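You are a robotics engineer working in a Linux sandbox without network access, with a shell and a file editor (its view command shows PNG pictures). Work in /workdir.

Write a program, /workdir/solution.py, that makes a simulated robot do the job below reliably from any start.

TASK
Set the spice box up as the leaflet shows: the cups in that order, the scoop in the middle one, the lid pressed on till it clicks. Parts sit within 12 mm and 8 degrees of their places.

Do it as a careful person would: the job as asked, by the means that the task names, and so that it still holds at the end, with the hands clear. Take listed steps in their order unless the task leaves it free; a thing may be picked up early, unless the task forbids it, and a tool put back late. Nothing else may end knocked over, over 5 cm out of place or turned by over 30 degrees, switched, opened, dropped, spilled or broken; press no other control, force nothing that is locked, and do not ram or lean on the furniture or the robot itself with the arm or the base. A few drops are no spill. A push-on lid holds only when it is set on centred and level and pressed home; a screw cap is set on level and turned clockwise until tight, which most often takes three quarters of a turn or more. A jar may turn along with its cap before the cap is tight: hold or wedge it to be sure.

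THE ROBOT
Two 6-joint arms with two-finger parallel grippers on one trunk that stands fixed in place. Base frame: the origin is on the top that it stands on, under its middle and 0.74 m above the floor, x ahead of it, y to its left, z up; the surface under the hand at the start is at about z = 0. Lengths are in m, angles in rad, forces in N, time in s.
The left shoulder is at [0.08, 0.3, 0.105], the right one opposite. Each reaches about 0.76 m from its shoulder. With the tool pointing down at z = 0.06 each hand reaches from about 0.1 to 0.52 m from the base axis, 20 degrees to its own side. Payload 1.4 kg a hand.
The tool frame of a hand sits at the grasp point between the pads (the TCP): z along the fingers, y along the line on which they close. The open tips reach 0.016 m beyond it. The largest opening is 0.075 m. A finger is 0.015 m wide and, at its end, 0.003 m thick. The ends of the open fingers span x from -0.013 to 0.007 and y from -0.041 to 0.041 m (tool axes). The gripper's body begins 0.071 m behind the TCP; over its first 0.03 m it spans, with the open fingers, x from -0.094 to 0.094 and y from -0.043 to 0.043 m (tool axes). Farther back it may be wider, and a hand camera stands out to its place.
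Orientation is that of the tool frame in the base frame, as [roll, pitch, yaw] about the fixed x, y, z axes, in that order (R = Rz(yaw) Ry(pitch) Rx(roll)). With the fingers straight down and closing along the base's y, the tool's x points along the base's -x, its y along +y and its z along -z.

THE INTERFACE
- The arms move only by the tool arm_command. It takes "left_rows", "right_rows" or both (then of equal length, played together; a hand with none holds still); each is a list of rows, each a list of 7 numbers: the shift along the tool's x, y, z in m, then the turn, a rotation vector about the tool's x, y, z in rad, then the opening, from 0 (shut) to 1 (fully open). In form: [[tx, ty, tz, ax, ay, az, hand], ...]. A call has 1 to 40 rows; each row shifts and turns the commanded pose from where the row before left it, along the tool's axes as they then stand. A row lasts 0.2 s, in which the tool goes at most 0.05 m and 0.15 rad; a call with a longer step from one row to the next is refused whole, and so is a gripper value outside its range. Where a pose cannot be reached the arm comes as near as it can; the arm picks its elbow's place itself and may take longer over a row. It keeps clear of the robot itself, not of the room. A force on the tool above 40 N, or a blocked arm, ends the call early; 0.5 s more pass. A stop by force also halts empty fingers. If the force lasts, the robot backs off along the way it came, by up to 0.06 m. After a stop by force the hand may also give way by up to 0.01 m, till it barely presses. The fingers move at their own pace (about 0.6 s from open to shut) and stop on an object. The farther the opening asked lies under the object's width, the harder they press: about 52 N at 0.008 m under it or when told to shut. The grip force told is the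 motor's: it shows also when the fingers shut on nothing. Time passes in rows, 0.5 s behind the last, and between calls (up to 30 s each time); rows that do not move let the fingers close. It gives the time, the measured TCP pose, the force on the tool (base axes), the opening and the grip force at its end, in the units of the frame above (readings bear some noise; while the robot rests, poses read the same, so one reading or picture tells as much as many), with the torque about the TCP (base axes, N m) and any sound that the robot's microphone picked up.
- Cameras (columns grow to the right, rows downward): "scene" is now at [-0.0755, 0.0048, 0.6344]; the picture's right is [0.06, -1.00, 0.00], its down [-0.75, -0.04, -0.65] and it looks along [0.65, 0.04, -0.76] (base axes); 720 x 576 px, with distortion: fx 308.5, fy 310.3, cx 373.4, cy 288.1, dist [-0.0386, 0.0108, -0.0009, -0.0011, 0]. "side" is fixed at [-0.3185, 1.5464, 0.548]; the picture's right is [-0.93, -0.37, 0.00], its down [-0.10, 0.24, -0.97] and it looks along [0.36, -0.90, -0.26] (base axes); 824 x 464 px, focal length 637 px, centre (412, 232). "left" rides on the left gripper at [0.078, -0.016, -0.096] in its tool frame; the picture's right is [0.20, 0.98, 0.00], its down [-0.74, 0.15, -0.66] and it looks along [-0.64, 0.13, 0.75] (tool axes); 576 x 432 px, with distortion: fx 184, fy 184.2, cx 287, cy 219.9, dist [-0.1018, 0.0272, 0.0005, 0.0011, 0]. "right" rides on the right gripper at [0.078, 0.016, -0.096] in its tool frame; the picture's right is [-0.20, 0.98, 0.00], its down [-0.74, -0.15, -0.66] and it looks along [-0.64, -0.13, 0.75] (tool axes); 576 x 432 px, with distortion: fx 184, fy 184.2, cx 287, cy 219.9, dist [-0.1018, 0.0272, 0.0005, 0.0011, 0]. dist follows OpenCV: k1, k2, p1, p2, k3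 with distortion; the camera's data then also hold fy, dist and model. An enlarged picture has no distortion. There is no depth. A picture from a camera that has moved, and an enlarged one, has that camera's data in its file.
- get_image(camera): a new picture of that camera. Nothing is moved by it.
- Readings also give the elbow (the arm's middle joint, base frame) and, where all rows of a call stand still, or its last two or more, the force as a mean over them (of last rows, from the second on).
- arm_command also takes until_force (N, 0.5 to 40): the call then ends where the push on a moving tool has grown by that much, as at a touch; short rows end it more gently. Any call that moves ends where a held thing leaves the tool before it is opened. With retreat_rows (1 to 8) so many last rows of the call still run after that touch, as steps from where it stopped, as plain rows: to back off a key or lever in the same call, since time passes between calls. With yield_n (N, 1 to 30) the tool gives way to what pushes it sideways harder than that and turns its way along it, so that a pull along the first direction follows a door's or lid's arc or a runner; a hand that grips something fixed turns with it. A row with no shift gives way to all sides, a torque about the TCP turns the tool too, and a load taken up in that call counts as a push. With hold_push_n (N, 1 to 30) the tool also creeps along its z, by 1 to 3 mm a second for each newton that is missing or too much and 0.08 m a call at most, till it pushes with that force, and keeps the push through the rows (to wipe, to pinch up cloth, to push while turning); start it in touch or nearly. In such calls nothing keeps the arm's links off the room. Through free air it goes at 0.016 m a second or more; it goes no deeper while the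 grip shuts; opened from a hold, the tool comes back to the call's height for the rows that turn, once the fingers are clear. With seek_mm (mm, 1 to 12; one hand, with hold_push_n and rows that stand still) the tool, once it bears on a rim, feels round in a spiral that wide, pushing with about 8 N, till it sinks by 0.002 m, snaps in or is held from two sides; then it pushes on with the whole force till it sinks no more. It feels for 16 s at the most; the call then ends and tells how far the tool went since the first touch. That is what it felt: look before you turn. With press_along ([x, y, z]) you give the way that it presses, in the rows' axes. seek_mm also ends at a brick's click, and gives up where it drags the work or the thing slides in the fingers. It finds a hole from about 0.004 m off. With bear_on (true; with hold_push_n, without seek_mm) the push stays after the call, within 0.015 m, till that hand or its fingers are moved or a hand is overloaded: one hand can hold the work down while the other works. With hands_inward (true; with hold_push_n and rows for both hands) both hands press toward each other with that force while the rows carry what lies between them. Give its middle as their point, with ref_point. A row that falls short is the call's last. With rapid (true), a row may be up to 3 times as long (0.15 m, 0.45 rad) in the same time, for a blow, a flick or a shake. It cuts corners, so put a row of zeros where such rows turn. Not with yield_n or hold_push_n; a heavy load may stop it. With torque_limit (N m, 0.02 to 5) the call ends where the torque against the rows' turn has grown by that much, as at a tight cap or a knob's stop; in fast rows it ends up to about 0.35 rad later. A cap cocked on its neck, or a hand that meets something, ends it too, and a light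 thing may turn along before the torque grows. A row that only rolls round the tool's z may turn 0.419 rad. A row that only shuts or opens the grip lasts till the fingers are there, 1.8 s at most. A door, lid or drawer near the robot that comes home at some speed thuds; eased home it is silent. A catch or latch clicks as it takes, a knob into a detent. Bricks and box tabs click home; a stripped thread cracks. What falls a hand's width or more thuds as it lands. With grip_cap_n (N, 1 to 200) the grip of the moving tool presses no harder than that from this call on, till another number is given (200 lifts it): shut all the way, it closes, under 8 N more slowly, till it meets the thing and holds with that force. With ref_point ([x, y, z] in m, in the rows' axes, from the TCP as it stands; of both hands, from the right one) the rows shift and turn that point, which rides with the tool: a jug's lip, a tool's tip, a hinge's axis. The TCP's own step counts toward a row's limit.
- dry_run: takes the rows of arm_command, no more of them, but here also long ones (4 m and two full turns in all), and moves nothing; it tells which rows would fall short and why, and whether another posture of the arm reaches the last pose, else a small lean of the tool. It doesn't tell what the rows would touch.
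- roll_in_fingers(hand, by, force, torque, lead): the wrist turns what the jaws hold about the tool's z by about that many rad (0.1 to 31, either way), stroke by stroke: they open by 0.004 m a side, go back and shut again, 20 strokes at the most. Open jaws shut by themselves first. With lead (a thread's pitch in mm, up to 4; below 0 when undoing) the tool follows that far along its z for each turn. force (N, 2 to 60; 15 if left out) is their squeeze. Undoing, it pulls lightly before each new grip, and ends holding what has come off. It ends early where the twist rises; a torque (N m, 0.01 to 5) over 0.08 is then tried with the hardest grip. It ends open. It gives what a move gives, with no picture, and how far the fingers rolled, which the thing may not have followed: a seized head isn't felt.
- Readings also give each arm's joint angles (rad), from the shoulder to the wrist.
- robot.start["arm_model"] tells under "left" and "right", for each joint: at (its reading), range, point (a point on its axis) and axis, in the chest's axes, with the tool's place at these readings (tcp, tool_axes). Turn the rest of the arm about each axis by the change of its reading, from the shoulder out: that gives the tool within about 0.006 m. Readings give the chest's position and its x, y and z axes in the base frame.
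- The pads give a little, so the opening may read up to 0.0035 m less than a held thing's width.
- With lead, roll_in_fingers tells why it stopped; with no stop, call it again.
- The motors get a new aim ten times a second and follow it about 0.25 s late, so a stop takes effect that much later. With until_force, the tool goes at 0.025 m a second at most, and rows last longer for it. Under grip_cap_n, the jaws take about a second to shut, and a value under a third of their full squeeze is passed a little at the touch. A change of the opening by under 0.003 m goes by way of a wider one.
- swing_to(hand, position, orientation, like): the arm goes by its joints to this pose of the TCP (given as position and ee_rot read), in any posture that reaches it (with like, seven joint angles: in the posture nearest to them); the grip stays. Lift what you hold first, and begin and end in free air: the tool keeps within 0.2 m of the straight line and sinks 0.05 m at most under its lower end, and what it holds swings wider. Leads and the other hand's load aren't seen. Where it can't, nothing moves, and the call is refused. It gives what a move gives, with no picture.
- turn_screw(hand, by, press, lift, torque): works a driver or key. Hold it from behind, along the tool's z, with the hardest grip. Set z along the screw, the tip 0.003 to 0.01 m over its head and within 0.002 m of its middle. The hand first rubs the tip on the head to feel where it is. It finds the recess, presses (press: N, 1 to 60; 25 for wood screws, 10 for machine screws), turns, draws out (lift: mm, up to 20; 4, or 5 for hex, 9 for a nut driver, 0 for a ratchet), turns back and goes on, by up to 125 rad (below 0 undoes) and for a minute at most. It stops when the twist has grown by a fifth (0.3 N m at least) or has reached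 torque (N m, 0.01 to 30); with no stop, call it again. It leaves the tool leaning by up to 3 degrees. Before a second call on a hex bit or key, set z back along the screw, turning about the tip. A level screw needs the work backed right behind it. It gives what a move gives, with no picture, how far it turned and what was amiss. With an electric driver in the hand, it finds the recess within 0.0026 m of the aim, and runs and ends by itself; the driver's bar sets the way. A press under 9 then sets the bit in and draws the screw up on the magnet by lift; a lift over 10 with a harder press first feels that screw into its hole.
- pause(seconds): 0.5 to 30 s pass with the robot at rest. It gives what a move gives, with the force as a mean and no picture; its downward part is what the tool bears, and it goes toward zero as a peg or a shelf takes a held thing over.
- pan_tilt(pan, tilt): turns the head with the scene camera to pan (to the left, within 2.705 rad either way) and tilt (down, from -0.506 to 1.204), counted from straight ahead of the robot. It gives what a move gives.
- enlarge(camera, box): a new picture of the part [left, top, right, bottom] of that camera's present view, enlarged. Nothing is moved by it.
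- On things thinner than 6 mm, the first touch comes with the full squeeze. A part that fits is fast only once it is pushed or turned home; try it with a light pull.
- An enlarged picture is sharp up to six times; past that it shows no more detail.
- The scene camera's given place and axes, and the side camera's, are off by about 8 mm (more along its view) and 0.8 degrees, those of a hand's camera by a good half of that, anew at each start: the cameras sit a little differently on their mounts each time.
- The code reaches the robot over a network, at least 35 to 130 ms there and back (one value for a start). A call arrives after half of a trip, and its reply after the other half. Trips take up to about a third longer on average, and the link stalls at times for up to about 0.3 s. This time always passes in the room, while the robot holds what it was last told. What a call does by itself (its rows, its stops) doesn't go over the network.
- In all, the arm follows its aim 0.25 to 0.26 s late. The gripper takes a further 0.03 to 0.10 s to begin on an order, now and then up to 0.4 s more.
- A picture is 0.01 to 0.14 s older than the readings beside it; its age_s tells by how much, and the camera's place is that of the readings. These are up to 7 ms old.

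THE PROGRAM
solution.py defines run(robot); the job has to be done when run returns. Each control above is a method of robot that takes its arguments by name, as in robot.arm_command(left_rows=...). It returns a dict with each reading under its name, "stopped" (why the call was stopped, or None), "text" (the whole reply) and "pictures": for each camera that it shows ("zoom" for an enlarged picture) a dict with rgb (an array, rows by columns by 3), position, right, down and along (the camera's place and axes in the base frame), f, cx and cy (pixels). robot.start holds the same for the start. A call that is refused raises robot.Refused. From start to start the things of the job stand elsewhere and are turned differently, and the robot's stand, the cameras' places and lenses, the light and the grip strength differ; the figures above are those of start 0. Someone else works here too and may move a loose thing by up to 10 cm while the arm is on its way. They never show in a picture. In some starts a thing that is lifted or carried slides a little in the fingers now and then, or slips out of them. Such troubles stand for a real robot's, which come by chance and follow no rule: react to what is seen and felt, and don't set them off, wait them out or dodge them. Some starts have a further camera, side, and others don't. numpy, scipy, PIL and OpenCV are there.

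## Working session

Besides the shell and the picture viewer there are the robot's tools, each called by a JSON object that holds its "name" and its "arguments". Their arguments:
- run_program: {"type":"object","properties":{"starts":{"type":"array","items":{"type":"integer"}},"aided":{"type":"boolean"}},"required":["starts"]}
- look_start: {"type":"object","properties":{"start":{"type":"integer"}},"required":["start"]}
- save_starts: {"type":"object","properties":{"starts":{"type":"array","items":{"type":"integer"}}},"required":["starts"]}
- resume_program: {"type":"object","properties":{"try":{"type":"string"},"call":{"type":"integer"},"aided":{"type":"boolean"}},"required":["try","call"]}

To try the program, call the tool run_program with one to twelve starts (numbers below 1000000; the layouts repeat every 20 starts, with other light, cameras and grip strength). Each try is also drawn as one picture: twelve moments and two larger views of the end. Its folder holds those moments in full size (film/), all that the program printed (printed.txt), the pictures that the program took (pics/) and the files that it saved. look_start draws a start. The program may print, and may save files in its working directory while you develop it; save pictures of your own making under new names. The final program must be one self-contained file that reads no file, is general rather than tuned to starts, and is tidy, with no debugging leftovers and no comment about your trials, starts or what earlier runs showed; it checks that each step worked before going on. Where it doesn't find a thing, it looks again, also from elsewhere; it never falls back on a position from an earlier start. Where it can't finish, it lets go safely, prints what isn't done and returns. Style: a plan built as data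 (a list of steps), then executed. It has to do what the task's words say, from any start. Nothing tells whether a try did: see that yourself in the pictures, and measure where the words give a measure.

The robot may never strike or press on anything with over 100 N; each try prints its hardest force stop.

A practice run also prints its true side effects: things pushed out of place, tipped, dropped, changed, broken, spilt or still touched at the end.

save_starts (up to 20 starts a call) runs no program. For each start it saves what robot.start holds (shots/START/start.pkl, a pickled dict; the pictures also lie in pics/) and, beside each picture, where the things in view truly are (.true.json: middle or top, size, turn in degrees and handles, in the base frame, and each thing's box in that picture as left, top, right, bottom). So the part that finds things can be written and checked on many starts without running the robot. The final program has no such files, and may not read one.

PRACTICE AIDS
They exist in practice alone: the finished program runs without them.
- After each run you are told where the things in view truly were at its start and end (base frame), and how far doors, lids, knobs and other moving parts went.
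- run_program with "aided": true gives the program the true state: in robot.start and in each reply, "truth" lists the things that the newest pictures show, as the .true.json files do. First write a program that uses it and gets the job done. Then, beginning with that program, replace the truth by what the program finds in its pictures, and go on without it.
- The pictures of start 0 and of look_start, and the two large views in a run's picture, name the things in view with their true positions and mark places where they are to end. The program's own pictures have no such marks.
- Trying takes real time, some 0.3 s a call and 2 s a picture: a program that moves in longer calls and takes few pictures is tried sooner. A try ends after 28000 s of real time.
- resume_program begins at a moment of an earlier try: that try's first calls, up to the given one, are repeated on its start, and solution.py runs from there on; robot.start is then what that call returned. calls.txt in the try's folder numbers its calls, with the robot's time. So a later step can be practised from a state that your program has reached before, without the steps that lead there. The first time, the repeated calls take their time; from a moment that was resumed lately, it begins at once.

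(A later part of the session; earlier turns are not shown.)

```bash
cd /workdir && cat src/b_view_solids.py src/d_plan.py
```

```text
# How a fallen cup may be turned, whichever end is open: on its side, on its head, or leaning on its head.
TUMBLES = ([turn(np.pi / 2 * heading(yaw)) for yaw in np.arange(12) * np.pi / 12] + [FINGERS_DOWN]
           + [turn(0.25 * heading(yaw)) @ FINGERS_DOWN for yaw in np.arange(6) * np.pi / 3])


def hoop(radius, z, count=40):
    """An upright circle, with tangents that run anticlockwise."""
    return circle(z * UP, UP, radius, count)


def stroke(a, b, count):
    return np.linspace(a, b, count + 2)[1:-1], np.tile(unit(np.subtract(b, a)), (count, 1))


def flanks(eye, radius, top, bottom, count):
    """The two straight edges of an upright cylinder."""
    spread = np.arccos(min(radius / max(length(eye[:2]), 1e-6), 1.0))
    return [stroke(*(radius * heading(bearing(eye) + side * spread) + z * UP for z in (top, bottom)[::side]), count)
            for side in (-1, 1)]


def passing(eye, points, z):
    """Where the lines of sight to the points pass a height."""
    return points + (eye - points) * (z - points[:, 2:]) / (eye[2] - points[:, 2:])


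def radial(points):
    return np.linalg.norm(points[..., :2], axis=-1)


def only(curve, keep):
    return curve[0][keep], curve[1][keep]


def joined(curves):
    return tuple(np.vstack(part) for part in zip(*curves))


def scoop_edges(eye):
    """The edges of the scoop that show from a point.  Its x runs along the handle, its z out of the bowl."""
    def in_sight(points):
        x, y, _ = passing(eye, points, 0.0).T
        return (x < 0) | (x > HANDLE_END) | (np.abs(y) > HANDLE_HALF + 0.0005)
    outer, foot = hoop(BOWL, 0.0), hoop(BOWL - BOWL_TAPER, -BOWL_FOOT)
    floor = hoop(BOWL - BOWL_WALL - BOWL_TAPER, -BOWL_DEPTH)
    curves = [hoop(BOWL - BOWL_WALL, 0.0), only(outer, in_sight(outer[0]))]
    if eye[2] > 0:
        curves.append(only(floor, radial(passing(eye, floor[0], 0.0)) < BOWL - 2 * BOWL_WALL))
        curves.append(only(foot, (((eye - foot[0]) * foot[0])[:, :2].sum(1) > 0) & in_sight(foot[0])
                           & (radial(passing(eye, foot[0], 0.0)) > BOWL + BOWL_WALL)))
    root, end, half = BOWL + BOWL_WALL, HANDLE_END - HANDLE_BEVEL, HANDLE_HALF - HANDLE_BEVEL
    corners = np.array([[root, -half, 0], [end, -half, 0], [end, half, 0], [root, half, 0]])
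    for a, b, count in zip(corners, corners[1:], (16, 8, 16)):
        out = unit(np.cross(b - a, eye - a)) * np.sign(eye[2])
        edge = HANDLE_BEVEL * out - (HANDLE_BEVEL if out[2] > 0 else HANDLE_THICK - HANDLE_BEVEL) * UP
        curves.append(stroke(a + edge, b + edge, count))
    return joined(curves)


def knob_edges(eye):
    """The outline of the lid's knob from a point; its top is at the origin."""
    top, upper = hoop(KNOB - KNOB_BEVEL, 0.0), hoop(KNOB, -KNOB_BEVEL)
    lower, neck = hoop(KNOB, -KNOB_HEAD), hoop(KNOB_NECK, -KNOB_HEIGHT)
    facing = [((eye - points) * points)[:, :2].sum(1) > 0 for points, _ in (upper, lower)]
    over = radial(passing(eye, top[0], -KNOB_BEVEL))
    curves = [only(top, (over > KNOB) & ~facing[0]), only(upper, (over < KNOB) & ~facing[0]),
              only(lower, facing[1] & (radial(passing(eye, lower[0], -KNOB_HEIGHT)) > KNOB_NECK + 0.001)),
              only(neck, facing[1] & (radial(passing(eye, neck[0], -KNOB_HEAD)) > KNOB + 0.0005))]
    return joined(curves + flanks(eye, KNOB, -KNOB_BEVEL, -KNOB_HEAD, 5))


def tin_edges(eye):
    """The outer edge of the tin's rim, and the near side of its foot."""
    foot = hoop(TIN_RIM, 0.001 - TIN_HEIGHT, 64)
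    return joined([hoop(TIN_RIM + RIM_WIDTH / 2, 0.0, 64), only(foot, ((eye - foot[0]) * foot[0])[:, :2].sum(1) > 0)])


def fallen_edges(eye):
    """The outline of a cup from a point on any side of it, and the end that shows.  Its middle is at the origin."""
    curves = flanks(eye, CUP_RADIUS, CUP_HEIGHT / 2, -CUP_HEIGHT / 2, 9) if radial(eye) > CUP_RADIUS else []
    for side in (1, -1):
        points, tangents = hoop(CUP_RADIUS, side * CUP_HEIGHT / 2)
        sights = unit(eye - points)
        shown = ((sights * points)[:, :2].sum(1) > 0) | (side * sights[:, 2] > 0.15)
        curves.append(only((points, tangents), shown & (np.abs((sights * tangents).sum(1)) < 0.85)))
    return joined(curves)


def fit_solid(view, detector, edges, guess, spread, reaches):
    """Fits the edges of a rigid thing to a picture; spread is how far it may lie from the guess (m and rad)."""
    def moved(x):
        return guess.carrying(Solid(x[:3], turn(x[3:])))

    def model(x):
        pose = moved(x)
        return pose.at(points), tangents @ pose.axes.T

    x = np.zeros(6)
    for stage in (reaches, (1, 1)):
        points, tangents = edges(moved(x).own(view.place))
        x, seen = fit_curve(view, detector, model, x, spread, np.zeros(6), stage)
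    response = detector(*view.outline(*model(x)))
    return moved(x)._replace(seen=(seen * np.sqrt(np.clip(response / 25, 0, 1))).mean())


def slid(view, pose, shift):
    """A pose moved across the line of sight by so many pixels."""
    return pose._replace(centre=view.place + view.ray(view.pixel(pose.centre) + shift) * length(pose.centre - view.place))


def goldness(image):
    gold = (image[..., :2].min(-1) - image[..., 2]) / (image.max(-1) + 12)
    return np.clip((gold - 0.17) / 0.12, 0, 1)


def scoop_seeds(view, guess, search):
    """Poses in which the scoop would cover what is golden within search (m) of a point."""
    scale, slants = view.scale(guess), np.radians([-60, -40, -20, 0, 20, 40, 60])
    gold = blur(goldness(view.image), 0.0007 * scale)
    inside = np.vstack([hoop(0.009, 0.0, 10)[0], hoop(0.004, 0.0, 4)[0],
                        stroke([BOWL, 0, 0], [HANDLE_END, 0, 0], 8)[0]])
    outside = np.vstack([only(hoop(BOWL + 0.003, 0.0, 14), hoop(1, 0, 14)[0][:, 0] < 0.7)[0], [[HANDLE_END + 0.003, 0, 0]]]
                        + [stroke([0.016, y, 0], [HANDLE_END, y, 0], 4)[0] for y in (-0.0075, 0.0075)])
    cells = guess + np.array([[x, y, 0] for x in ticks(search, 0.002) for y in ticks(search, 0.002)])
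    bowls = sample(blur(gold, 0.005 * scale), view.pixel(cells))
    cells = cells[bowls >= 0.75 * bowls.max()]
    cells = cells[::len(cells) // 150 + 1]
    attitudes = Rotation.from_euler("ZYX", list(itertools.product(ticks(np.pi, 0.17)[1:], slants[1:-1], slants))).as_matrix()
    points = np.einsum("aij,pj->api", attitudes, np.vstack([inside, outside]))
    values = np.array([sample(gold, view.pixel(cell + points)) for cell in cells])
    scores = values[..., :len(inside)].mean(-1) - values[..., len(inside):].mean(-1)
    scores += 0.05 * attitudes[:, 2, 2] - (attitudes[:, :, 2] @ unit(view.place - guess) < 0.2)
    seeds = np.hstack([cells[scores.argmax(0)], 0.012 * attitudes[:, :, 2], 0.012 * attitudes[:, :, 0]])
    level = np.where(attitudes[:, 2, 2] > 0.99, scores.max(0), -np.inf)
    chosen = peaks(seeds, scores.max(0), 0.005, 16) + peaks(seeds, level, 0.001, 4)
    return [Solid(seeds[i, :3], attitudes[i]) for i in chosen]


def find_scoop(view, guess, search, slant):
    """Looks for the scoop within search (m) and slant (rad) of a guess."""
    scale = view.scale(guess.centre)
    detector = Edges(view.image, max(0.0006 * scale, 1.8))

    def merit(fit):
        return fit.seen - (4 * (fit.centre - guess.centre)[2] / length(guess.centre - view.place)) ** 2

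    def fitted(starts, reaches):
        fits = [fit_solid(view, detector, scoop_edges, start, [0.01] * 3 + [0.3] * 3, reaches) for start in starts]
        return [fit if fit.normal @ guess.normal > np.cos(slant + 0.1) and fit.normal @ unit(view.place - fit.centre) > 0.1
                else fit._replace(seen=0.0) for fit in fits]

    def refined(best):
        for _ in range(4):
            sight = best.centre - view.place
            mirrored = (np.eye(3) - 2 * np.outer(unit(sight), unit(sight))) @ best.axes * [1, 1, -1]
            nudges = [np.zeros(3)] + [0.2 * sign * axis for sign in (-1, 1) for axis in np.eye(3)[:2]]
            starts = [Solid(best.centre + far * sight, axes @ turn(nudge))
                      for far in (-0.13, -0.07, 0, 0.07) for nudge in nudges for axes in (best.axes, mirrored)]
            starts += [best._replace(axes=best.axes @ turn(angle * UP)) for angle in ticks(0.4, 0.05)]
            better = max(fitted(starts, (2, 1.5, 1)), key=merit)
            if merit(better) <= merit(best):
                break
            best = better
        return best

    points, tangents = scoop_edges(guess.own(view.place))
    outline = view.outline(guess.at(points), tangents @ guess.axes.T)
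    starts = [slid(view, guess, best_shift(Edges(view.image, 0.002 * scale), *outline, search * scale)[0])]
    starts += scoop_seeds(view, guess.centre, search) if slant > 0.5 else [guess]
    fits = fitted([start._replace(centre=start.centre + far * (start.centre - view.place))
                   for start in starts for far in (-0.07, -0.035, 0.0, 0.05)], (4, 3, 2, 1))
    attitudes = np.array([fit.axes.ravel() for fit in fits])
    return max((refined(fits[i]) for i in peaks(attitudes, list(map(merit, fits)), 0.5, 2 if slant > 0.5 else 1)), key=merit)


def find_knob(view, guess, search, slant):
    """Looks for the lid's dark knob within search (m) and slant (rad) of a guess."""
    scale = view.scale(guess.centre)
    detector = Steps(60 * np.log(view.image.sum(-1) + 30), max(0.0006 * scale, 1.8))
    rough = Steps(detector.image, 0.002 * scale)
    points, tangents = knob_edges(guess.own(view.place))
    fits = []
    for far in (-0.1, 0, 0.1):
        start = guess._replace(centre=guess.centre + far * (guess.centre - view.place))
        shift, _ = best_shift(rough, *view.outline(start.at(points), tangents @ guess.axes.T), search * scale)
        fits.append(fit_solid(view, detector, knob_edges, slid(view, start, shift), [0.01] * 3 + [slant, slant, 1e-6],
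                              (5, 4, 3, 2, 1)))
    return max(fits, key=lambda fit: fit.seen)


def find_cup(view, guess, search, slant):
    return find_ring(view, guess, CUP_RIM, search, 0.7 * search, slant)


def fallen_seeds(view, detector, middle, search, attitudes):
    """For each attitude of a cup, the pose within search (m) of a point that fits its outline best."""
    seeds = []
    for pose in (Solid(middle, axes) for axes in attitudes):
        points, tangents = fallen_edges(pose.own(view.place))
        shift, score = best_shift(detector, *view.outline(pose.at(points), tangents @ pose.axes.T), search * view.scale(middle))
        seeds.append(slid(view, pose, shift)._replace(seen=score))
    return sorted(seeds, key=lambda seed: -seed.seen)


def find_fallen(view, guess, search, slant):
    """Looks for a cup that lies or stands on its head, within search (m) and slant (rad) of a guess."""
    scale, sight = view.scale(guess.centre), guess.centre - view.place
    attitudes = [guess.axes] + [axes for axes in TUMBLES if slant > 1]
    seeds = fallen_seeds(view, Edges(view.image, 0.005 * scale), guess.centre, search, attitudes)[:8]
    detector = Edges(view.image, max(0.0012 * scale, 1.8))
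    fits = [fit_solid(view, detector, fallen_edges, seed._replace(centre=seed.centre + far * sight),
                      [0.01] * 3 + [0.2, 0.2, 1e-6], (4, 3, 2, 1)) for seed in seeds for far in (-0.05, 0, 0.05)]
    return max(fits, key=lambda fit: fit.seen)


def opened(view, cup):
    """A lying cup's pose with its z out of the open end, which shows a rim where the bottom does not."""
    if cup.normal[2] < -0.7:
        return cup
    near, far = (cup, cup.carrying(Solid(np.zeros(3), FINGERS_DOWN)))[::1 if cup.own(view.place)[2] > 0 else -1]
    rim = find_ring(view, near.carrying(Solid(CUP_HEIGHT / 2 * UP)), CUP_RIM, 0.002, 0.002, 0.05, trust=0.003)
    log("    end", rim.seen, near.own(view.place))
    return near if rim.seen > 0.6 else far

# ---------------------------------------------------------------- choosing grips

# A way to hold a thing: the point of it that comes between the pads, and how far under that the fingertips go; the
# way that the hand faces, from the thing's x (None if it is round); where along the fingertips it is held; its width.
Grip = namedtuple("Grip", "cost point depth facing slide width opening")
# A kind of thing: how to measure it, the share of its edges that must show, its size, and the ways to hold it.
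Kind = namedtuple("Kind", "find least radius height squeeze grips")
# An upright cylinder that the hand must keep off; with a bore it is a wall.
Obstacle = namedtuple("Obstacle", "top radius bore", defaults=(0.0,))
# How a hand stands to take or leave a thing.
Stance = namedtuple("Stance", "cost arm grip tilt yaw")

CUP_GRIPS = [Grip(cost, (0, 0, 0), 0.012, None, slide, 0.055, opening)
             for cost, slide, opening in ((0, 0.004, 0.072), (0.6, 0, 0.072), (1.6, -0.004, 0.072), (2, 0.002, 0.061))]
CUP = Kind(find_cup, 0.5, CUP_RADIUS, CUP_HEIGHT, 10, CUP_GRIPS)
FALLEN = Kind(find_fallen, 0.55, 0.035, 0.03, 10, [Grip(0, (0, 0, 0), 0.01, None, 0, 0.055, 0.072)])
HANDLE_GRIPS = [Grip(cost, (x, 0, 0), 0.006, facing, 0, 0.0075, opening)
                for facing in (np.pi, 0) for cost, x, opening in ((0, 0.02, 0.016), (1, 0.022, 0.013))]
BOWL_GRIPS = [Grip(1 + 100 * abs(slide), (0, 0, 0), 0.006, facing, slide, 0.024, 0.032)
              for facing in np.radians([180, 0, 45, -45, 135, -135]) for slide in (0, -0.004, 0.004)]
LENGTH_GRIPS = [Grip(1 + 100 * abs(slide), (0.01, 0, 0), 0.006, facing, slide, 0.044, 0.054)
                for facing in (np.pi / 2, -np.pi / 2) for slide in (0, -0.003, 0.004)]
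IN_BOWL = [Grip(0, (0, 0, 0), 0.012, facing, 0.001, 0.0, 0.0) for facing in (np.pi, 0)]
SCOOP = Kind(find_scoop, 0.5, HANDLE_END, SCOOP_HEIGHT, 15, HANDLE_GRIPS + BOWL_GRIPS + LENGTH_GRIPS)
LID = Kind(find_knob, 0.5, KNOB, LID_HEIGHT, 50, [Grip(0, (0, 0, 0), 0.017, None, 0, 0.032, 0.055)])
KINDS = dict(dict.fromkeys(CUPS, CUP), scoop=SCOOP, lid=LID)

TILTS = sorted(np.radians([-30, -22, -15, -8, 0, 8, 14, 20, 25, 30, 35, 40, 45, 50, 55]), key=lambda tilt: abs(tilt - 0.33))
YAWS = np.radians(np.arange(-180, 180, 10))
COLLISION, WORST, HOPELESS = 12, 14, 70
# What it costs to let a thing go at a slant (rad): it drops upright, else onto its side, else onto its head.
UNRIGHTED = [0, 0.7, 1.05, 1.9, 2.3, np.pi], [0, 3, 25, 28, 50, 52]


def kind_of(name, pose):
    return FALLEN if name in CUPS and pose.slant > 0.8 else KINDS[name]


def finger_points(gap):
    points = [[x, gap / 2 + max(0.003, 0.0014 + 0.16 * up, 0.4 * up - 0.006), FINGERTIP[2] - up]
              for up in (0, 0.003, 0.006, 0.009, 0.012, 0.016, 0.02, 0.026, 0.035, 0.05)
              for x in np.linspace(-0.007 - up, 0.007, 7)]
    return np.vstack([points, np.multiply(points, [1, -1, 1])])


def body_points(gap):
    """The corners of the hand's camera, of its body and of the fingers' roots."""
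    rows = [(0.086, -0.089, 0.03), (0.099, -0.105, 0.03), (0.05, -0.11, 0.03), (0.007, -0.071, 0.05), (-0.094, -0.071, 0.05)]
    rows += [(x, -0.052, gap / 2 + 0.034) for x in (0.007, -0.025, -0.06, -0.09)]
    return np.array([[x, y, z] for x, z, half in rows for y in np.linspace(-half, half, 5)])


def clearance(points, obstacles):
    """The least distance of any of the points from the obstacles."""
    if not obstacles:
        return np.inf
    tops, radii, bores = map(np.array, zip(*obstacles))
    offsets = points[:, None] - tops
    out = radial(offsets)
    return np.maximum(np.maximum(out - radii, bores - out), offsets[..., 2]).min()


def from_robot(points, arm):
    """How far points keep out of the zones round the head's post and the arms' feet in which a hand may be blocked."""
    zones = (0.0, 0.08), (arm.foot, 0.125), (arm.foot * [1, -1, 1], 0.135)
    return min(np.min(radial(points - middle)) - radius for middle, radius in zones)


def grip_tip(grip):
    return FINGERTIP + [grip.slide, 0, 0]


def grip_point(pose, grip):
    return pose.at(np.array(grip.point)) - grip.depth * UP


class Site:
    """A thing's pose at which a hand is to take or leave it with one grip.

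    Only at a site that cannot be avoided does the hand go near the robot itself, if a dry run lets it.
    """

    def __init__(self, pose, grip, gap, obstacles, leaflet, arms, cost, avoidable):
        self.point, self.normal, self.grip, self.leaflet = grip_point(pose, grip), pose.normal, grip, leaflet
        self.fingers, self.body = finger_points(gap), body_points(gap)
        self.yaws = YAWS if grip.facing is None else [pose.yaw + grip.facing]
        self.obstacles = [obstacle for obstacle in obstacles if radial(obstacle.top - self.point) < obstacle.radius + 0.15]
        self.arms = [arm for arm in arms if radial(self.point - arm.foot) < 0.68]
        self.cost, self.avoidable, self.queues = cost, avoidable, {}
        if grip in BOWL_GRIPS:
            self.obstacles += [Obstacle(pose.at(np.array([x, 0, 0])), HANDLE_HALF - 0.002) for x in (0.016, 0.02, 0.024)]

    def twist(self, arm, place, axes):
        """What it costs that the wrist is rolled, and that the fingers close askew on the thing."""
        roll = abs(wrap(attitude_angles(axes)[0] - bearing(self.point - arm.foot)))
        skew = self.grip.width * self.normal @ axes[:, 1] / (0.007 if self.grip.facing is None else 0.003)
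        return 0.3 * roll ** 2 + (max(roll - 1.8, 0) / 0.08) ** 2 + skew ** 2

    def crowding(self, arm, place, axes):
        """What it costs that fingers and hand come near other things, or near the robot."""
        fingers, body = place + self.fingers @ axes.T, place + self.body @ axes.T
        beside = min(clearance(fingers, self.obstacles), from_leaflet(fingers, self.leaflet) - 0.003)
        room = min(clearance(body, self.obstacles), from_leaflet(body, self.leaflet) + 0.01, body[:, 2].min())
        near = -from_robot(np.vstack([body, place]), arm)
        return ((max(0.004 - beside, 0) / 0.002) ** 2 + COLLISION * np.clip(-beside / 0.001, 0, 1)
                + (max(0.022 - room, 0) / 0.006) ** 2 + (max(near, 0) / 0.035) ** 2)

    def strain(self, arm, place, axes):
        """What it costs that the arm comes near the end of its reach."""
        out = heading(bearing(place - arm.foot))
        place, axes = arm.as_read(place + 0.008 * out, turn(0.05 * np.cross(UP, out)) @ axes)
        return sum((arm.chain.shortfall(place + rise * UP, axes) / allowed) ** 2 for rise, allowed in ((0, 0.02), (0.065, 0.04)))

    def blocking(self, arm, place, axes):
        if from_robot(np.vstack([place + self.body @ axes.T, place]), arm) > 0:
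            return 0.0
        nearer = place - 0.004 * heading(bearing(place - arm.foot)) - 0.006 * UP
        return 0.0 if not self.avoidable and arm.is_clear(nearer, axes) else np.inf

    def stance(self, arm, tilt, limit):
        """The least costly way for an arm to stand here with this tilt, if it costs less than limit."""
        costs = self.twist, self.crowding, self.strain, self.blocking
        queue = self.queues.setdefault((arm, tilt), [(self.cost, 0, yaw) for yaw in self.yaws])
        while arm in self.arms and queue[0][0] < limit:
            cost, stage, yaw = queue[0]
            if stage == len(costs):
                return Stance(cost, arm, self.grip, tilt, yaw)
            axes = attitude(yaw, tilt)
            cost += costs[stage](arm, self.point - axes @ grip_tip(self.grip), axes)
            heapq.heapreplace(queue, (cost, stage + 1, yaw))
        return None

    def release(self, arm, tilt, normal, limit):
        """How to stand here with a load whose normal is given in tool axes.  One that is not level is tilted back."""
        slants = {after: np.arccos(np.clip(attitude(0, after)[2] @ normal, -1, 1)) for after in [tilt, *TILTS]}
        if slants[tilt] < LEANING:
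            return self.stance(arm, tilt, limit)
        best = None
        for after in sorted(slants, key=slants.get):
            cost = np.interp(slants[after], *UNRIGHTED)
            stance = self.stance(arm, after, limit - cost)
            if stance:
                limit = cost + stance.cost
                best = stance._replace(cost=limit)
        return best


def best_carry(sources, targets, limit=WORST):
    """The best stance in which to take a thing, with the cost of the whole carry.

    Sources and targets map grips to sites.
    """
    best = None
    for tilt, grip in itertools.product(TILTS, [grip for grip in sources if grip in targets]):
        cost = grip.cost + ((tilt - 0.3) / 0.35) ** 2 + (max(tilt - 0.45, 0) / 0.11) ** 2
        for arm in sources[grip].arms:
            start = sources[grip].stance(arm, tilt, limit - cost)
            normal = start and sources[grip].normal @ attitude(start.yaw, tilt)
            end = start and targets[grip].release(arm, tilt, normal, limit - cost - start.cost)
            if end:
                limit = cost + start.cost + end.cost
                best = start._replace(cost=limit)
    return best
```

```bash
cd /workdir && cat src/c_arm.py
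```

```text
# ---------------------------------------------------------------- the arms

class Chain:
    """The kinematics of one arm."""
    JOINTS = [0, 1, 3, 4, 5, 6]

    def __init__(self, model, chest):
        self.home = np.array(model["at"])[self.JOINTS]
        self.limits = np.array(model["range"])[self.JOINTS] + [0.025, -0.025]
        self.limits[2, 0] = 0.45
        self.points = np.array(model["point"])[self.JOINTS] + chest
        self.spins = unit(np.array(model["axis"])[self.JOINTS])
        self.tool = np.array(model["tcp"]) + chest, proper(np.array(model["tool_axes"]).T)
        self.foot = at_height(self.points[0], 0.0)

    def forward(self, joints):
        axes, shift = np.eye(3), np.zeros(3)
        spins, points = np.empty((6, 3)), np.empty((6, 3))
        for i in range(6):
            spins[i], points[i] = axes @ self.spins[i], axes @ self.points[i] + shift
            step = turn(spins[i] * (joints[i] - self.home[i]))
            axes, shift = step @ axes, step @ (shift - points[i]) + points[i]
        place = axes @ self.tool[0] + shift
        return place, axes @ self.tool[1], np.vstack([np.cross(spins, place - points).T, spins.T])

    def solve(self, place, axes):
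        """The joints for the nearest pose that the arm reaches; the attitude gives way before the place."""
        azimuth = bearing(place - self.foot)
        joints = self.home.copy()
        joints[0] = azimuth * self.spins[0, 2]
        joints[5] = wrap(attitude_angles(axes)[0] - azimuth) * self.spins[5, 2]
        joints = np.clip(joints, *self.limits.T)
        weights = np.array([1, 1, 1, 0.02, 0.02, 0.02])
        for _ in range(40):
            here, held, slopes = self.forward(joints)
            miss = np.r_[place - here, cv2.Rodrigues(axes @ held.T)[0].ravel()] * weights
            slopes = slopes * weights[:, None]
            for _ in range(3):
                step = np.linalg.solve(slopes.T @ slopes + 2e-6 * np.eye(6), slopes.T @ miss)
                stuck = np.abs(np.clip(joints + step, *self.limits.T) - joints) < 1e-9
                if not slopes[:, stuck].any():
                    break
                slopes[:, stuck] = 0
            if np.abs(step).max() < 2e-4:
                break
            joints = np.clip(joints + step * min(1, 0.4 / np.abs(step).max()), *self.limits.T)
        return joints

    def nearest(self, place, axes):
        return self.forward(self.solve(place, axes))[:2]

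    def shortfall(self, place, axes):
        """By how much (rad) the attitude must give way; a place out of reach counts as much more."""
        here, held = self.nearest(place, axes)
        return length(turn_vector(held @ axes.T)) + 30 * length(here - place)

    def influence(self, joints):
        """How the arm's errors shift and turn the tool: each joint's offset, the sag of three, and what is left."""
        here, home = (np.hstack([slopes, slopes[:, 1:4] * slopes[2, 1:4]])
                      for slopes in (self.forward(joints)[2], self.forward(self.home)[2]))
        here[:3] -= home[:3]
        return np.hstack([here, np.eye(6)[:, :5]])


def finger_edges(gap):
    """The outer edges and tips of both fingers as the hand's camera sees them, in tool axes."""
    lines = [([7, 1.9, 10.8], [7, 5.9, -12.9], 12), ([7, 5.9, -13.9], [7, 16.0, -38.7], 10),
             ([7, 0.2, 12.3], [7, 1.0, 12.3], 4)]
    points, tangents = [], []
    for side, (a, b, count) in itertools.product((-1, 1), lines):
        points.append((np.linspace(a, b, count) * 1e-3 + [0, gap / 2, 0]) * [1, side, 1])
        tangents.append(np.tile(unit(np.subtract(b, a)) * [side, 1, side], (count, 1)))
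    return np.vstack(points), np.vstack(tangents)


class Arm:
    """One arm with its gripper and its camera.

    The readings are off by centimetres and degrees.  A Kalman filter learns their errors from
    the rims that the camera measures: tool is its pose in the room's frame, aim in that of the readings.
    """
    ERRORS = np.array([0.015, 0.03, 0.03, 0.05, 0.03, 0.03] + [0.05] * 3 + [0.01, 0.01, 0.003] + [0.005] * 2)
    DRIFT = np.array([0.0] * 9 + [0.001] * 3 + [0.008] * 2)

    def __init__(self, robot, side):
        self.robot, self.side = robot, side
        self.chain = Chain(robot.start["arm_model"][side], np.array(robot.start["chest position"]))
        self.foot = self.chain.foot
        self.errors, self.doubt, self.levelled = np.zeros(len(self.ERRORS)), np.diag(self.ERRORS ** 2), False
        self.note(robot.start)
        self.aim = place, axes = self.read_pose
        self.opening, self.sounds, self.calibrated = 1.0, "", False
        self.lens = robot.start["pictures"][side]
        seen = View(self.lens)
        self.eye = axes.T @ (seen.place - place), axes.T @ seen.axes

    def note(self, reading):
        self.reading, self.gap = reading, reading[self.side + "_grip_width"]
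        self.force = np.array(reading[self.side + "_ft_force"])
        self.joints = np.array(reading[self.side + "_joint angles"])[Chain.JOINTS]
        self.read_pose = place, axes = (np.array(reading[self.side + "_position"]),
                                        Rotation.from_euler("xyz", reading[self.side + "_ee_rot"]).as_matrix())
        error = self.chain.influence(self.joints) @ self.errors
        self.tool = Solid(place + error[:3], turn(error[3:]) @ axes)

    def as_read(self, place, axes):
        """What the readings show when the tool is at a pose."""
        read = place, axes
        for _ in range(2):
            error = self.chain.influence(self.chain.solve(*read)) @ self.errors
            read = place - error[:3], turn(-error[3:]) @ axes
        return read

    def learn(self, found, known):
        """Learns from a level thing that was just measured, and whose place is known.  Gives it as it lies then."""
        seen, miss = self.tool.relative(found), known - found.centre
        slopes = self.chain.influence(self.joints)
        slopes = np.vstack([slopes[:3] + np.cross(slopes[3:].T, found.centre - self.tool.centre).T, slopes[3:5]])
        self.doubt = self.doubt + np.diag(self.DRIFT ** 2)
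        across = max(0.004, 0.3 * length(miss[:2]))
        noise = np.diag(np.array([across, across, 0.002, 0.002, 0.002]) ** 2)
        gain = self.doubt @ slopes.T @ np.linalg.inv(slopes @ self.doubt @ slopes.T + noise)
        self.errors = self.errors + gain @ np.r_[miss, np.cross(found.normal, UP)[:2]]
        self.doubt = self.doubt - gain @ slopes @ self.doubt
        self.levelled = True
        self.note(self.reading)
        return self.tool.carrying(seen)

    def rows(self, poses):
        rows, start = [], self.aim
        for place, axes in poses:
            rows.append([*(start[1].T @ (place - start[0])), *turn_vector(start[1].T @ axes), self.opening])
            start = place, axes
        return [[float(value) for value in row] for row in rows]

    def command(self, rows, **options):
        self.note(self.robot.arm_command(**{self.side + "_rows": rows}, **options))
        self.sounds += str(self.reading.get("heard", ""))
        stopped = self.reading["stopped"] or self.reading.get(self.side + " hand out of reach, approached as far as the arm can")
        if stopped:
            self.aim = self.read_pose
        return stopped

    def follow(self, poses, pace, **options):
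        """Moves the aim through the poses, by pace (m) a row at most, and lets the links come to rest.

        Gives the reason if it was stopped.
        """
        steps, last = [], self.aim
        for place, axes in (self.chain.nearest(*pose) for pose in poses):
            swing = turn_vector(axes @ last[1].T)
            count = int(max(length(place - last[0]) / pace, length(swing) / 0.14)) + 1
            steps += [(last[0] + (place - last[0]) * k / count, turn(swing * k / count) @ last[1])
                      for k in range(1, count + 1)]
            last = place, axes
        steps += [last] * SETTLING_ROWS
        for first in range(0, len(steps), 40):
            batch = steps[first:first + 40]
            stopped = self.command(self.rows(batch), **options)
            if stopped:
                return stopped
            self.aim = batch[-1]
            if length(self.aim[0] - self.read_pose[0]) > 0.03:
                self.aim = self.read_pose
                return "the arm fell short"
        return None

    def shift(self, vector, pace=0.015, **options):
        return self.follow([(self.aim[0] + vector, self.aim[1])], pace, **options)

    def corrected(self, point, goal, axes):
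        """The aim that brings a point of the tool to its goal, if the arm trails it as it does now."""
        wanted, (place, held) = self.as_read(goal - axes @ point, axes), self.read_pose
        place, axes = self.aim[0] + wanted[0] - place, wanted[1] @ held.T @ self.aim[1]
        reached = self.chain.nearest(place, axes)[1]
        return place + (axes - reached) @ point, reached

    def approach(self, point, goal, axes):
        """Brings a point of the tool to its goal with a run-up, so that friction and play always lie the same way."""
        aim = self.corrected(point, goal, axes)
        joints = self.chain.solve(*aim)
        way = np.ones(6)
        way[1:4] = np.sign(np.linalg.solve(self.chain.forward(joints)[2], [0, 0, -1, 0, 0, 0]))[1:4]
        before = self.chain.forward(joints - way * RUN_UP)[:2]
        return self.follow([before, before, aim], 0.012)

    def lower(self, point, goal, axes):
        """Lowers a point of the tool to its goal, or till it bears on something.  Gives by how much it stays short."""
        short = (self.tool.at(point) - goal)[2]
        for _ in range(3):
            before = short
            stopped = self.follow([self.corrected(point, goal, axes)], 0.012, until_force=TOUCH)
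            short = (self.tool.at(point) - goal)[2]
            if short < 0.0015 or before - short < 0.002 or stopped and "force" not in stopped:
                break
        return short

    def arc(self, start, end):
        """Poses from start to end that swing round the arm's foot, but no farther ahead or aside than the two."""
        def polar(place, axes):
            out = place - self.foot
            yaw, tilt, lean = attitude_angles(axes)
            return np.array([bearing(out), length(out[:2]), out[2], wrap(yaw - bearing(out)), tilt, lean])
        a, b = polar(*start), polar(*end)
        change = b - a
        way = length([change[0] * max(a[1], b[1]), change[1], change[2]])
        count = int(max(way / 0.03, length([change[0] + change[3], change[4], change[5]]) / 0.125)) + 1
        ahead = max(start[0][0], end[0][0], self.foot[0] + 0.27) - self.foot[0]
        aside = max(abs(start[0][1] - self.foot[1]), abs(end[0][1] - self.foot[1]), 0.3)
        poses = []
        for azimuth, radius, z, roll, tilt, lean in np.linspace(a, b, count + 1)[1:]:
            radius = min(radius, ahead / max(np.cos(azimuth), 1e-3), aside / max(abs(np.sin(azimuth)), 1e-3))
            poses.append((self.foot + heading(azimuth) * radius + z * UP, attitude(azimuth + roll, tilt, lean)))
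        return poses

    def route(self, place, axes):
        """The way to a pose: out of the far side and away from the foot first, into them last."""
        def gate(place, axes):
            out = at_height(place - self.foot, 0.0)
            share = min(1.0, (OPEN_GROUND - self.foot[0]) / max(out[0], 1e-3))
            return place + out * (max(share, 0.2 / length(out)) - 1), axes
        end = self.as_read(place, axes)
        stops = [self.aim, end]
        if abs(bearing(place - self.foot) - bearing(self.aim[0] - self.foot)) > 0.15:
            stops[1:1] = gate(*self.aim), gate(*end)
        return [pose for a, b in zip(stops, stops[1:]) for pose in self.arc(a, b)]

    def travel(self, place, axes, pace=0.04):
        return self.follow(self.route(place, axes), pace)

    def is_clear(self, place, axes):
        """Whether the arm can go down to a pose without meeting the robot."""
        poses = self.route(at_height(place, CARRY_HEIGHT), axes)[::-3][::-1]
        poses += [self.as_read(place + above * UP, axes) for above in (0.06, 0.03, 0.0)]
        rows = self.rows([self.chain.nearest(*pose) for pose in poses])
        report = self.robot.dry_run(**{self.side + "_rows": rows}).get(self.side + " hand would fall short", "")
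        return all(int(row) <= len(rows) - 3 for row in re.findall(r"\d+", report.split("(")[0]))

    def set_gap(self, gap, **options):
        self.opening = float(np.clip(gap / FULL_GAP, 0, 1))
        return self.command([[0, 0, 0, 0, 0, 0, self.opening]], **options)

    def drag(self, vector):
        """Wipes along a level vector with a light push."""
        place, axes = self.aim
        poses = [(place + share * vector, axes) for share in np.clip(np.linspace(-0.5, 1.3, 19), 0, 1)]
        if not self.command(self.rows(poses), hold_push_n=3, press_along=[float(value) for value in -axes[2]]):
            self.aim = at_height(place + vector, self.read_pose[0][2]), axes

    def press(self):
        """Pushes down step by step till something snaps or the push is as hard as it may be, and eases off again."""
        start = self.aim
        for _ in range(12):
            if "snap" in self.sounds or self.force[2] > PRESS or self.shift(-0.002 * UP):
                break
            log("    press", self.force, self.tool.centre * 1000, "true", in_tin("lid"))
        self.follow([start], 0.012)
        return "snap" in self.sounds

    def placed(self, picture):
        return View(picture, self.tool.at(self.eye[0]), self.tool.axes @ self.eye[1])

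    def enlarge(self, box):
        return self.robot.enlarge(camera=self.side, box=box)["pictures"]["zoom"]

    def look(self, centre, radius):
        """A picture from the hand that shows a level disc."""
        return self.placed(self.enlarge(box_around(self.placed(self.lens), circle(centre, UP, radius)[0], 4)))

    def calibrate(self):
        """Finds where the camera sits against the fingers, from their outline open and shut."""
        views, edges = [], []
        box = box_around(self.placed(self.lens), self.tool.at(finger_edges(FULL_GAP)[0]), 14)
        for gap in (0.0, FULL_GAP):
            self.set_gap(gap)
            views.append(View(self.enlarge(box), *self.eye))
            edges.append(finger_edges(self.gap))
        view = views[1]
        detector = Steps(np.linalg.norm(view.image - views[0].image, axis=2), 3.0)
        points, tangents = (np.vstack(part) for part in zip(*edges))
        trials = []
        for far in np.arange(-0.015, 0.0151, 0.003):
            along = far * unit(-view.place)
            shift, score = best_shift(detector, *view.outline(points + along, tangents), 45)
            moved = view.place + view.ray(view.pixel(along) + shift) * length(along - view.place)
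            trials.append((score, np.r_[moved, 0, 0, 0]))
        x, seen = fit_curve(view, detector, lambda x: (points @ turn(x[3:]).T + x[:3], tangents),
                            max(trials, key=lambda t: t[0])[1], [0.01] * 3 + [0.005] * 3)
        log("calibrate", self.side, x * 1000, seen.mean())
        self.calibrated = seen.mean() > 0.6
        if self.calibrated:
            self.eye = turn(-x[3:]) @ (self.eye[0] - x[:3]), turn(-x[3:]) @ self.eye[1]
        return self.calibrated


def box_around(view, points, margin):
    """A box in the picture, of the picture's own shape, that holds the points."""
    pixels = view.pixel(points)
    low, high = pixels.min(0) - margin, pixels.max(0) + margin
    size = view.size * np.clip(max((high - low) / view.size), 0.12, 1.0)
    corner = np.clip((low + high - size) / 2, 0, view.size - size)
    return [int(value) for value in (*corner, *(corner + size))]
```

```bash
cd /workdir && cat src/e_survey.py src/g_run.py src/dev.py src/x_probe.py src/x_topple.py
```

```text
# ---------------------------------------------------------------- looking over the table

CELL = 0.001
TABLE = np.stack(np.meshgrid(np.arange(0.0, 0.7, CELL), np.arange(-0.76, 0.7, CELL), [0.0], indexing="ij"), -1)[:, :, 0]
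TILES = [[left, top, left + 0.4, top + 0.4] for left in (0.0, 0.3, 0.6) for top in (0.2, 0.52)]


def from_above(views, images, z):
    """The images laid on a level plane; where several show a cell, the one that has it nearest its middle."""
    plan, best = None, np.zeros(TABLE.shape[:2])
    for view, image in zip(views, images):
        coarse = view.pixel(TABLE[::10, ::10] + [4.5 * CELL, 4.5 * CELL, z]).astype(np.float32)
        pixels = cv2.resize(coarse, None, fx=10, fy=10, interpolation=cv2.INTER_LINEAR)
        inset = np.minimum(pixels, view.size - 1 - pixels).min(-1)
        part = sample(image, pixels)
        plan = np.zeros_like(part) if plan is None else plan
        plan[inset > best], best = part[inset > best], np.maximum(best, inset)
    return plan


def shifted(plan, vector):
    matrix = np.array([[1, 0, -vector[1] / CELL], [0, 1, -vector[0] / CELL]])
    return cv2.warpAffine(plan, matrix, plan.shape[::-1], borderMode=cv2.BORDER_REPLICATE)


def ring_scores(whiteness, radius):
    """How well a thin bright ring fits around each cell."""
    scores = np.zeros_like(whiteness)
    for way in map(heading, np.arange(24) * np.pi / 24):
        line = whiteness - np.maximum(shifted(whiteness, 0.003 * way), shifted(whiteness, -0.003 * way))
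        line = blur(np.sqrt(np.clip(line, 0, 20)), 30 * radius)
        scores += shifted(line, radius * way) + shifted(line, -radius * way)
    return scores / 48


def spice_colour(view, top):
    """The colour of what a cup holds."""
    points = top + np.vstack([hoop(radius, -SPICE_DEPTH, 24)[0] for radius in (0.005, 0.01, 0.015, 0.02)])
    in_sight = radial(passing(view.place, points, top[2]) - top) < 0.021
    return np.median(sample(view.image, view.pixel(points[in_sight])), 0)


def spot_scores(plan, inner, outer):
    """By how much each cell stands out from its surroundings on nearly all sides."""
    plan = blur(plan, inner / CELL)
    around = np.sort([shifted(plan, outer * heading(angle)) for angle in np.arange(8) * np.pi / 4], 0)
    return plan - around[-2]


def tray_tint(image):
    """How blue or teal a picture is."""
    return (image[..., 1:].mean(2) - image[..., 0]) / (image.max(2) + 12)


def colour_code(colour):
    red, green, blue = np.log(np.add(colour, 4.0))
    return np.array([red - green, blue - green, 0.35 * green])


class Survey:
    """One look over the table with the head's camera."""

    def __init__(self, robot, leaflet):
        self.robot = robot
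        self.whole = View(robot.get_image(camera="scene")["pictures"]["scene"])
        self.tiles = [self.enlarge([int(value) for value in np.tile(self.whole.size, 2) * tile]) for tile in TILES]
        self.whiteness = self.plan(lambda image: image.min(2), TIN_HEIGHT - 0.004)
        self.leaflet = leaflet or self.find_leaflet()

    def enlarge(self, box):
        return View(self.robot.enlarge(camera="scene", box=box)["pictures"]["zoom"])

    def zoom(self, centre, radius):
        return self.enlarge(box_around(self.whole, circle(centre, UP, radius)[0], 4))

    def tile(self, point):
        return max(self.tiles, key=lambda view: np.minimum(view.pixel(point), view.size - view.pixel(point)).min())

    def plan(self, measure, z):
        return from_above(self.tiles, [measure(view.image) for view in self.tiles], z)

    def best_cells(self, scores, z, apart, count):
        """The places of the highest peaks of a plan, but for those in the leaflet's drawings."""
        tops = (scores == cv2.dilate(scores, np.ones((15, 15)))) & (scores > 0)
        points = TABLE[tops] + z * UP
        points = points[peaks(points, scores[tops], apart, 4 * count)] if tops.any() else []
        return list(filter(self.is_open, points))[:count]

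    def is_open(self, point, margin=0.0):
        """Whether the leaflet leaves the view of a point free."""
        return not self.leaflet or from_leaflet(np.linspace(point, self.whole.place, 100), self.leaflet) > margin

    def cup_rim(self, point):
        """The rim at a point, from a closer look if there is a doubt."""
        found = find_ring(self.tile(point), Solid(point), CUP_RIM, 0.003, 0.0, 0.01, trust=0.003)
        if 0.35 < found.seen < 0.9:
            view = self.zoom(point, CUP_RIM + 0.02)
            level, leaning = (find_ring(view, Solid(point), CUP_RIM, search, 0.0, slant, trust=trust)
                              for search, slant, trust in ((0.003, 0.01, 0.003), (0.008, 0.3, 0.01)))
            found = leaning if leaning.seen > max(level.seen + 0.15, 0.75) else level
        found = self.lowered(found, point[2])
        return found if found.slant > LEVEL else found.upright()

    def lowered(self, found, z):
        """A pose moved along the line of sight to the height that it is known to have."""
        return found._replace(centre=passing(self.whole.place, found.centre[None], z)[0])

    def tin(self, lid):
        """The tin, by its bright rim and its outline.  Where the lid lies, more of them must show."""
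        fits = []
        for point in self.best_cells(ring_scores(self.whiteness, TIN_RIM), TIN_HEIGHT, 0.03, 3):
            view = self.tile(point)
            rim = find_ring(view, Solid(point), TIN_RIM, 0.016, 0.0, 0.01, trust=0.003).upright()
            body = fit_solid(view, Edges(view.image, 2.0), tin_edges, rim, [0.003] * 3 + [0.01, 0.01, 1e-6], (2, 1))
            doubt = 0.15 if lid and radial(lid.centre - rim.centre) < 0.06 else 0.0
            fits.append(self.lowered(rim, TIN_HEIGHT)._replace(seen=(rim.seen + body.seen) / 2 - doubt))
        log("  survey tin", np.array([fit.seen for fit in fits]))
        return {"tin": fit for fit in sorted(fits, key=lambda fit: fit.seen) if fit.seen > 0.45}

    def find_leaflet(self):
        """The middle of the white board's foot; its x points back, the way it leans."""
        side, rise = np.array([0, LEAFLET_HALF, 0]), 0.12 * np.array([np.tan(LEAFLET_LEAN), 0, 1])
        points, tangents = joined([stroke(rise - side, -side, 12), stroke(-side, side, 30), stroke(side, side + rise, 12)])
        whiteness = 60 * np.log(self.whole.image.min(2) + 30)
        cells, trials = TABLE[400:650:5, 300:1100:5].reshape(-1, 3), []
        for yaw in ticks(0.16, 0.02):
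            axes = turn(yaw * UP)
            pixels = self.whole.pixel(cells[:, None] + points @ axes.T)
            normals = self.whole.outline(cells.mean(0) + points @ axes.T, tangents @ axes.T)[1]
            scores = np.sqrt(np.clip(Steps(whiteness, 4)(pixels, normals) / 25, 0, 1)).mean(1)
            trials.append(Solid(cells[np.argmax(scores)], axes, scores.max()))
        best = max(trials, key=lambda trial: trial.seen)
        return best if best.seen > 0.6 else None

    def cups(self, names):
        """The cups that show, told apart by their colours."""
        points = self.best_cells(ring_scores(self.whiteness, CUP_RIM), CUP_HEIGHT + TRAY_FLOOR / 2, 0.045, len(names) + 3)
        rims = [rim for rim in map(self.cup_rim, points) if rim.seen > 0.62]
        costs = np.array([[length(colour_code(spice_colour(self.whole, rim.centre)) - colour_code(COLOURS[name]))
                           + 0.6 * (1 - rim.seen) for rim in rims] + [0.5] * len(names) for name in names])
        log("  survey cups", np.array([r.seen for r in rims]), np.array([costs[i, j] for i, j in zip(*linear_sum_assignment(costs))]))
        return {names[i]: rims[j] for i, j in zip(*linear_sum_assignment(costs)) if j < len(rims)}

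    def fallen_cups(self, others):
        """What looks like a cup on its side or on its head, away from the other places."""
        detector, seeds = Edges(self.whole.image, 3.0), []
        for point in TABLE[110:650:70, 130:1400:70].reshape(-1, 3) + CUP_RADIUS * UP:
            seeds += fallen_seeds(self.whole, detector, point, 0.036, TUMBLES[:13:2])[:1]
        seeds = [seed for seed in (self.lowered(seed, CUP_RADIUS) for seed in seeds)
                 if self.is_open(seed.centre, 0.02) and all(radial(seed.centre - other) > 0.045 for other in others)]
        best = peaks(np.array([seed.centre for seed in seeds]), [seed.seen for seed in seeds], 0.03, 10)
        fits = [find_fallen(self.tile(seeds[i].centre), seeds[i], 0.012, np.pi) for i in best]
        return [self.lowered(fit, CUP_RADIUS) for fit in fits if abs(fit.centre[2] - CUP_RADIUS) < 0.035]

    def lid(self):
        z = TRAY_FLOOR + LID_HEIGHT
        darkness = self.plan(lambda image: -np.log(image.max(2) + 10), z - 0.011)
        fits = [find_knob(self.tile(point), Solid(point), 0.025, 0.02)
                for point in self.best_cells(spot_scores(darkness, 0.006, 0.04), z, 0.04, 14)]
        for fit in sorted(fits, key=lambda fit: -fit.seen)[:3]:
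            found = find_knob(self.zoom(fit.centre, 0.05), self.lowered(fit, z), 0.01, 0.05)
            log("  survey lid", fit.seen, found.seen, found.centre)
            if found.seen > 0.68 and abs(found.centre[2] - z) < 0.07:
                return {"lid": self.lowered(found, z).upright()}
        return {}

    def scoop(self, cups):
        z = SCOOP_HEIGHT + TRAY_FLOOR / 2
        scores = spot_scores(self.plan(goldness, z), 0.005, 0.03)
        points = [point for point in self.best_cells(scores * (scores > 0.3), z, 0.04, 8)
                  if all(radial(passing(self.whole.place, point[None], cup[2]) - cup)[0] > CUP_RADIUS for cup in cups)]
        for point in points[:4]:
            found = find_scoop(self.zoom(point, 0.05), Solid(point), 0.02, 1.3)
            log("  survey scoop", found.seen, found.centre)
            if found.seen > 0.72 and abs(found.centre[2] - z) < 0.04 and found.normal @ unit(self.whole.place - point) > 0.25:
                return {"scoop": self.lowered(found, z)}
        return {}

    def tray_rim(self, point):
        """Points along the top of a tray's rim, where it passes near a point."""
        away = radial(TABLE - point)
        tint = blur(self.plan(tray_tint, 0.008), 1) * (away < 0.075)
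        patches = cv2.findContours(np.uint8(tint > max(0.25, 0.65 * tint.max())), cv2.RETR_EXTERNAL, cv2.CHAIN_APPROX_SIMPLE)
        patches = [patch for patch in patches[0] if cv2.contourArea(patch) * CELL ** 2 > 0.0002]
        tray = np.zeros(away.shape, np.uint8)
        if patches:
            cv2.fillConvexPoly(tray, cv2.convexHull(np.vstack(patches)), 1)
        inset = cv2.distanceTransform(tray, cv2.DIST_L2, 5) * CELL
        return TABLE[(np.abs(inset - TRAY_RIM / 2) < CELL / 2) & (away < 0.055)][::2] + TRAY_HEIGHT * UP

    def bare_spots(self):
        """Places with nothing but the table top or a tray's floor around them."""
        colours = from_above([self.whole], [self.whole.image], 0.0)
        plan = np.log(colours + 10)
        hues = blur(plan - plan.mean(2, keepdims=True), 3)
        inside = (np.abs(TABLE[..., 0] - 0.28) < 0.16) & (np.abs(TABLE[..., 1]) < 0.36)
        edges = np.abs(blur(plan, 1.5) - blur(plan, 5)).mean(2) > 0.03
        table = np.linalg.norm(hues - np.median(hues[:250][inside[:250]], 0), axis=2) < 0.12
        tray = blur(tray_tint(colours), 3) > 0.25
        room = cv2.distanceTransform(np.uint8(~edges & (table | tray)), cv2.DIST_L2, 5) * CELL * inside
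        points, room = TABLE[::10, ::10].reshape(-1, 3), room[::10, ::10].ravel()
        return [points[i] for i in peaks(points, np.where(room > 0.045, room, -np.inf), 0.045, 40)]

# ---------------------------------------------------------------- the plan

Step = namedtuple("Step", "thing leave words")

PLAN = [Step(name, Bench.leave_cup, f"put the {name} cup in its place") for name in CUPS] + [
    Step("scoop", Bench.leave_scoop, "lay the scoop in the middle cup"),
    Step("lid", Bench.leave_lid, "press the lid on till it clicks")]
TRIES = 6


def open_steps(bench):
    return [] if bench.clicked else [step for step in PLAN if not bench.is_done(step.thing)]


def execute(bench):
    """Takes the first open step again and again; after a trouble it looks at everything anew."""
    setbacks, settled = Counter(), False
    while open_steps(bench) and max(setbacks.values(), default=0) < TRIES:
        step = open_steps(bench)[0]
        try:
            if settled:
                bench.put(step.thing, step.leave)
            else:
                bench.take_bearings()
            settled = True
        except (Trouble, bench.robot.Refused) as trouble:
            print(f"Trouble at '{step.words}': {trouble}.")
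            log("TROUBLE", trouble)
            setbacks[step] += 1
            settled = False


def run(robot):
    bench = Bench(robot)
    execute(bench)
    for last in (bench.free_hands, *(functools.partial(bench.park, arm) for arm in bench.arms)):
        try:
            last()
        except (Trouble, robot.Refused) as trouble:
            print(f"Trouble while clearing the hands: {trouble}.")
    missing = [step.words for step in open_steps(bench)]
    print("Not done: " + "; ".join(missing) + "." if missing else "The spice box is set up.")

import pickle as _pickle, time as _time
np.set_printoptions(precision=2, suppress=True, linewidth=200)
_LOG = []
_OUT = open('log.txt', 'w')
_STATE = {"truth": {}, "n": 0, "t": 0}
def log(*a):
    print("[%d %.0fs]" % (_STATE["n"], _STATE["t"]), *[(np.round(x, 3) if isinstance(x, (np.ndarray, float)) else x) for x in a], flush=True, file=_OUT)
class Spy:
    def __init__(s, robot):
        s.r = robot; s.start = robot.start; s.Refused = robot.Refused
        _STATE["truth"] = {t["name"]: t for t in robot.start.get("truth", [])}
        _LOG.append(("start", {}, s.slim(robot.start)))
    def slim(s, r):
        r = dict(r)
        r["pictures"] = {c: dict(p, rgb=None) for c, p in r.get("pictures", {}).items()}
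        return r
    def __getattr__(s, name):
        def call(**kw):
            _STATE["n"] += 1
            r = getattr(s.r, name)(**kw)
            _STATE["t"] = r.get("t", _STATE["t"])
            for t in r.get("truth", []): _STATE["truth"][t["name"]] = t
            _LOG.append((name, kw, s.slim(r)))
            if r.get("stopped"): log("STOPPED", r["stopped"])
            for k in r:
                if "sound" in k or "hear" in k: log("SOUND", k, r[k])
            return r
        return call
def truth(name):
    return _STATE["truth"].get(name)
def dev_save():
    _pickle.dump(_LOG, open("log.pkl", "wb")); _pickle.dump(_POSES, open("poses.pkl", "wb"))
_NAMES = {"turmeric": "turmeric cup", "chilli": "red chilli cup", "coconut": "coconut cup", "mustard": "mustard seed cup", "pink salt": "pink salt cup",
          "cardamom": "cardamom cup", "cumin": "cumin cup", "tin": "round spice tin", "lid": "spice tin lid", "scoop": "spice scoop"}
def true_top(name):
    t = truth(_NAMES[name])
    return at_height(t["centre"], t["foot_top_z"][1])
_POSES = {}
_enlarge = Arm.enlarge
def _spy_enlarge(self, box):
    picture = _enlarge(self, box)
    _POSES[_STATE["n"]] = (self.tool[:2], self.eye)
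    return picture
Arm.enlarge = _spy_enlarge
def true_pose(name):
    t = truth(_NAMES[name])
    if not t: return None
    c = np.array(t["centre"]); h = {"tin": .05, "lid": .037, "scoop": .012}.get(name, .042)
    return c + h / 2 * UP - (0.01 * heading(np.radians(t["yaw"])) if name == "scoop" else 0), t["yaw"], t["tilt"]
def off_truth(name, pose):
    t = true_pose(name)
    if t and name in CUPS and t[2] > 50: t = (t[0] - .021 * UP, *t[1:])
    return "" if not t else "%s" % np.round((pose.centre - t[0]) * 1000).astype(int) + (" y%.0f/%.0f" % (np.degrees(pose.yaw), t[1]) if name == "scoop" else "") + (" t%.0f/%.0f" % (np.degrees(pose.slant), t[2]) if t[2] > 1 else "")
def in_tin(name):
    t = true_pose(name)
    return "" if not t else "%s tilt %d%s" % (np.round((t[0] - true_pose("tin")[0]) * 1000).astype(int), t[2], " yaw %d" % t[1] if name == "scoop" else "")
_run = run
def run(robot):
    robot = Spy(robot)
    try:
        _run(robot)
        robot.get_image(camera="scene")
        log("END", *["%s %s" % (n[:4], in_tin(n)) for n in KINDS])
    finally:
        dev_save()
def topple(bench, name, rng):
    bench.take(name)
    stance = bench.load.stance; arm = stance.arm
    spots = [s for s in bench.spots if 0.2 < radial(s - arm.foot) < 0.45 and from_robot(s, arm) > 0.06 and s[0] < 0.42]
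    spot = spots[rng.integers(len(spots))]
    for _ in range(50):
        tilt = stance.tilt + np.radians(rng.choice([-65, 65, 70, 110]))
        axes = attitude(bearing(spot - arm.foot) + rng.uniform(-1.3, 1.3), tilt)
        low = (body_points(0.055) @ axes.T)[:, 2].min()
        place = at_height(spot, max(0.06, 0.05 - low))
        if arm.chain.shortfall(place, axes) < 0.05 and arm.chain.shortfall(at_height(place, 0.19), axes) < 0.3: break
    bench.go(arm, at_height(place, 0.19), axes)
    arm.follow([arm.as_read(place, axes)], 0.02)
    arm.set_gap(0.075); bench.load = None
    arm.shift(at_height([0, 0], 0.19 - place[2]))
    bench.robot.pause(seconds=2)
    log("TOPPLED", name, spot, np.degrees(tilt - stance.tilt))
def run(robot):
    global PLAN
    robot = Spy(robot); whole = PLAN
    rng = np.random.default_rng(int(abs(robot.start["left_position"][0]) * 1e4 + abs(robot.start["head pan, tilt"][0]) * 1e5))
    try:
        bench = Bench(robot)
        for i, step in enumerate(whole[:3]):
            try:
                bench.take_bearings()
                topple(bench, step.thing, rng)
            except Trouble as e:
                log("TOPPLE FAILED", e)
            PLAN = [step]
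            execute(bench)
            log("RESULT", step.thing, bench.is_done(step.thing), in_tin(step.thing))
            if not bench.is_done(step.thing): break
    finally:
        dev_save()
```

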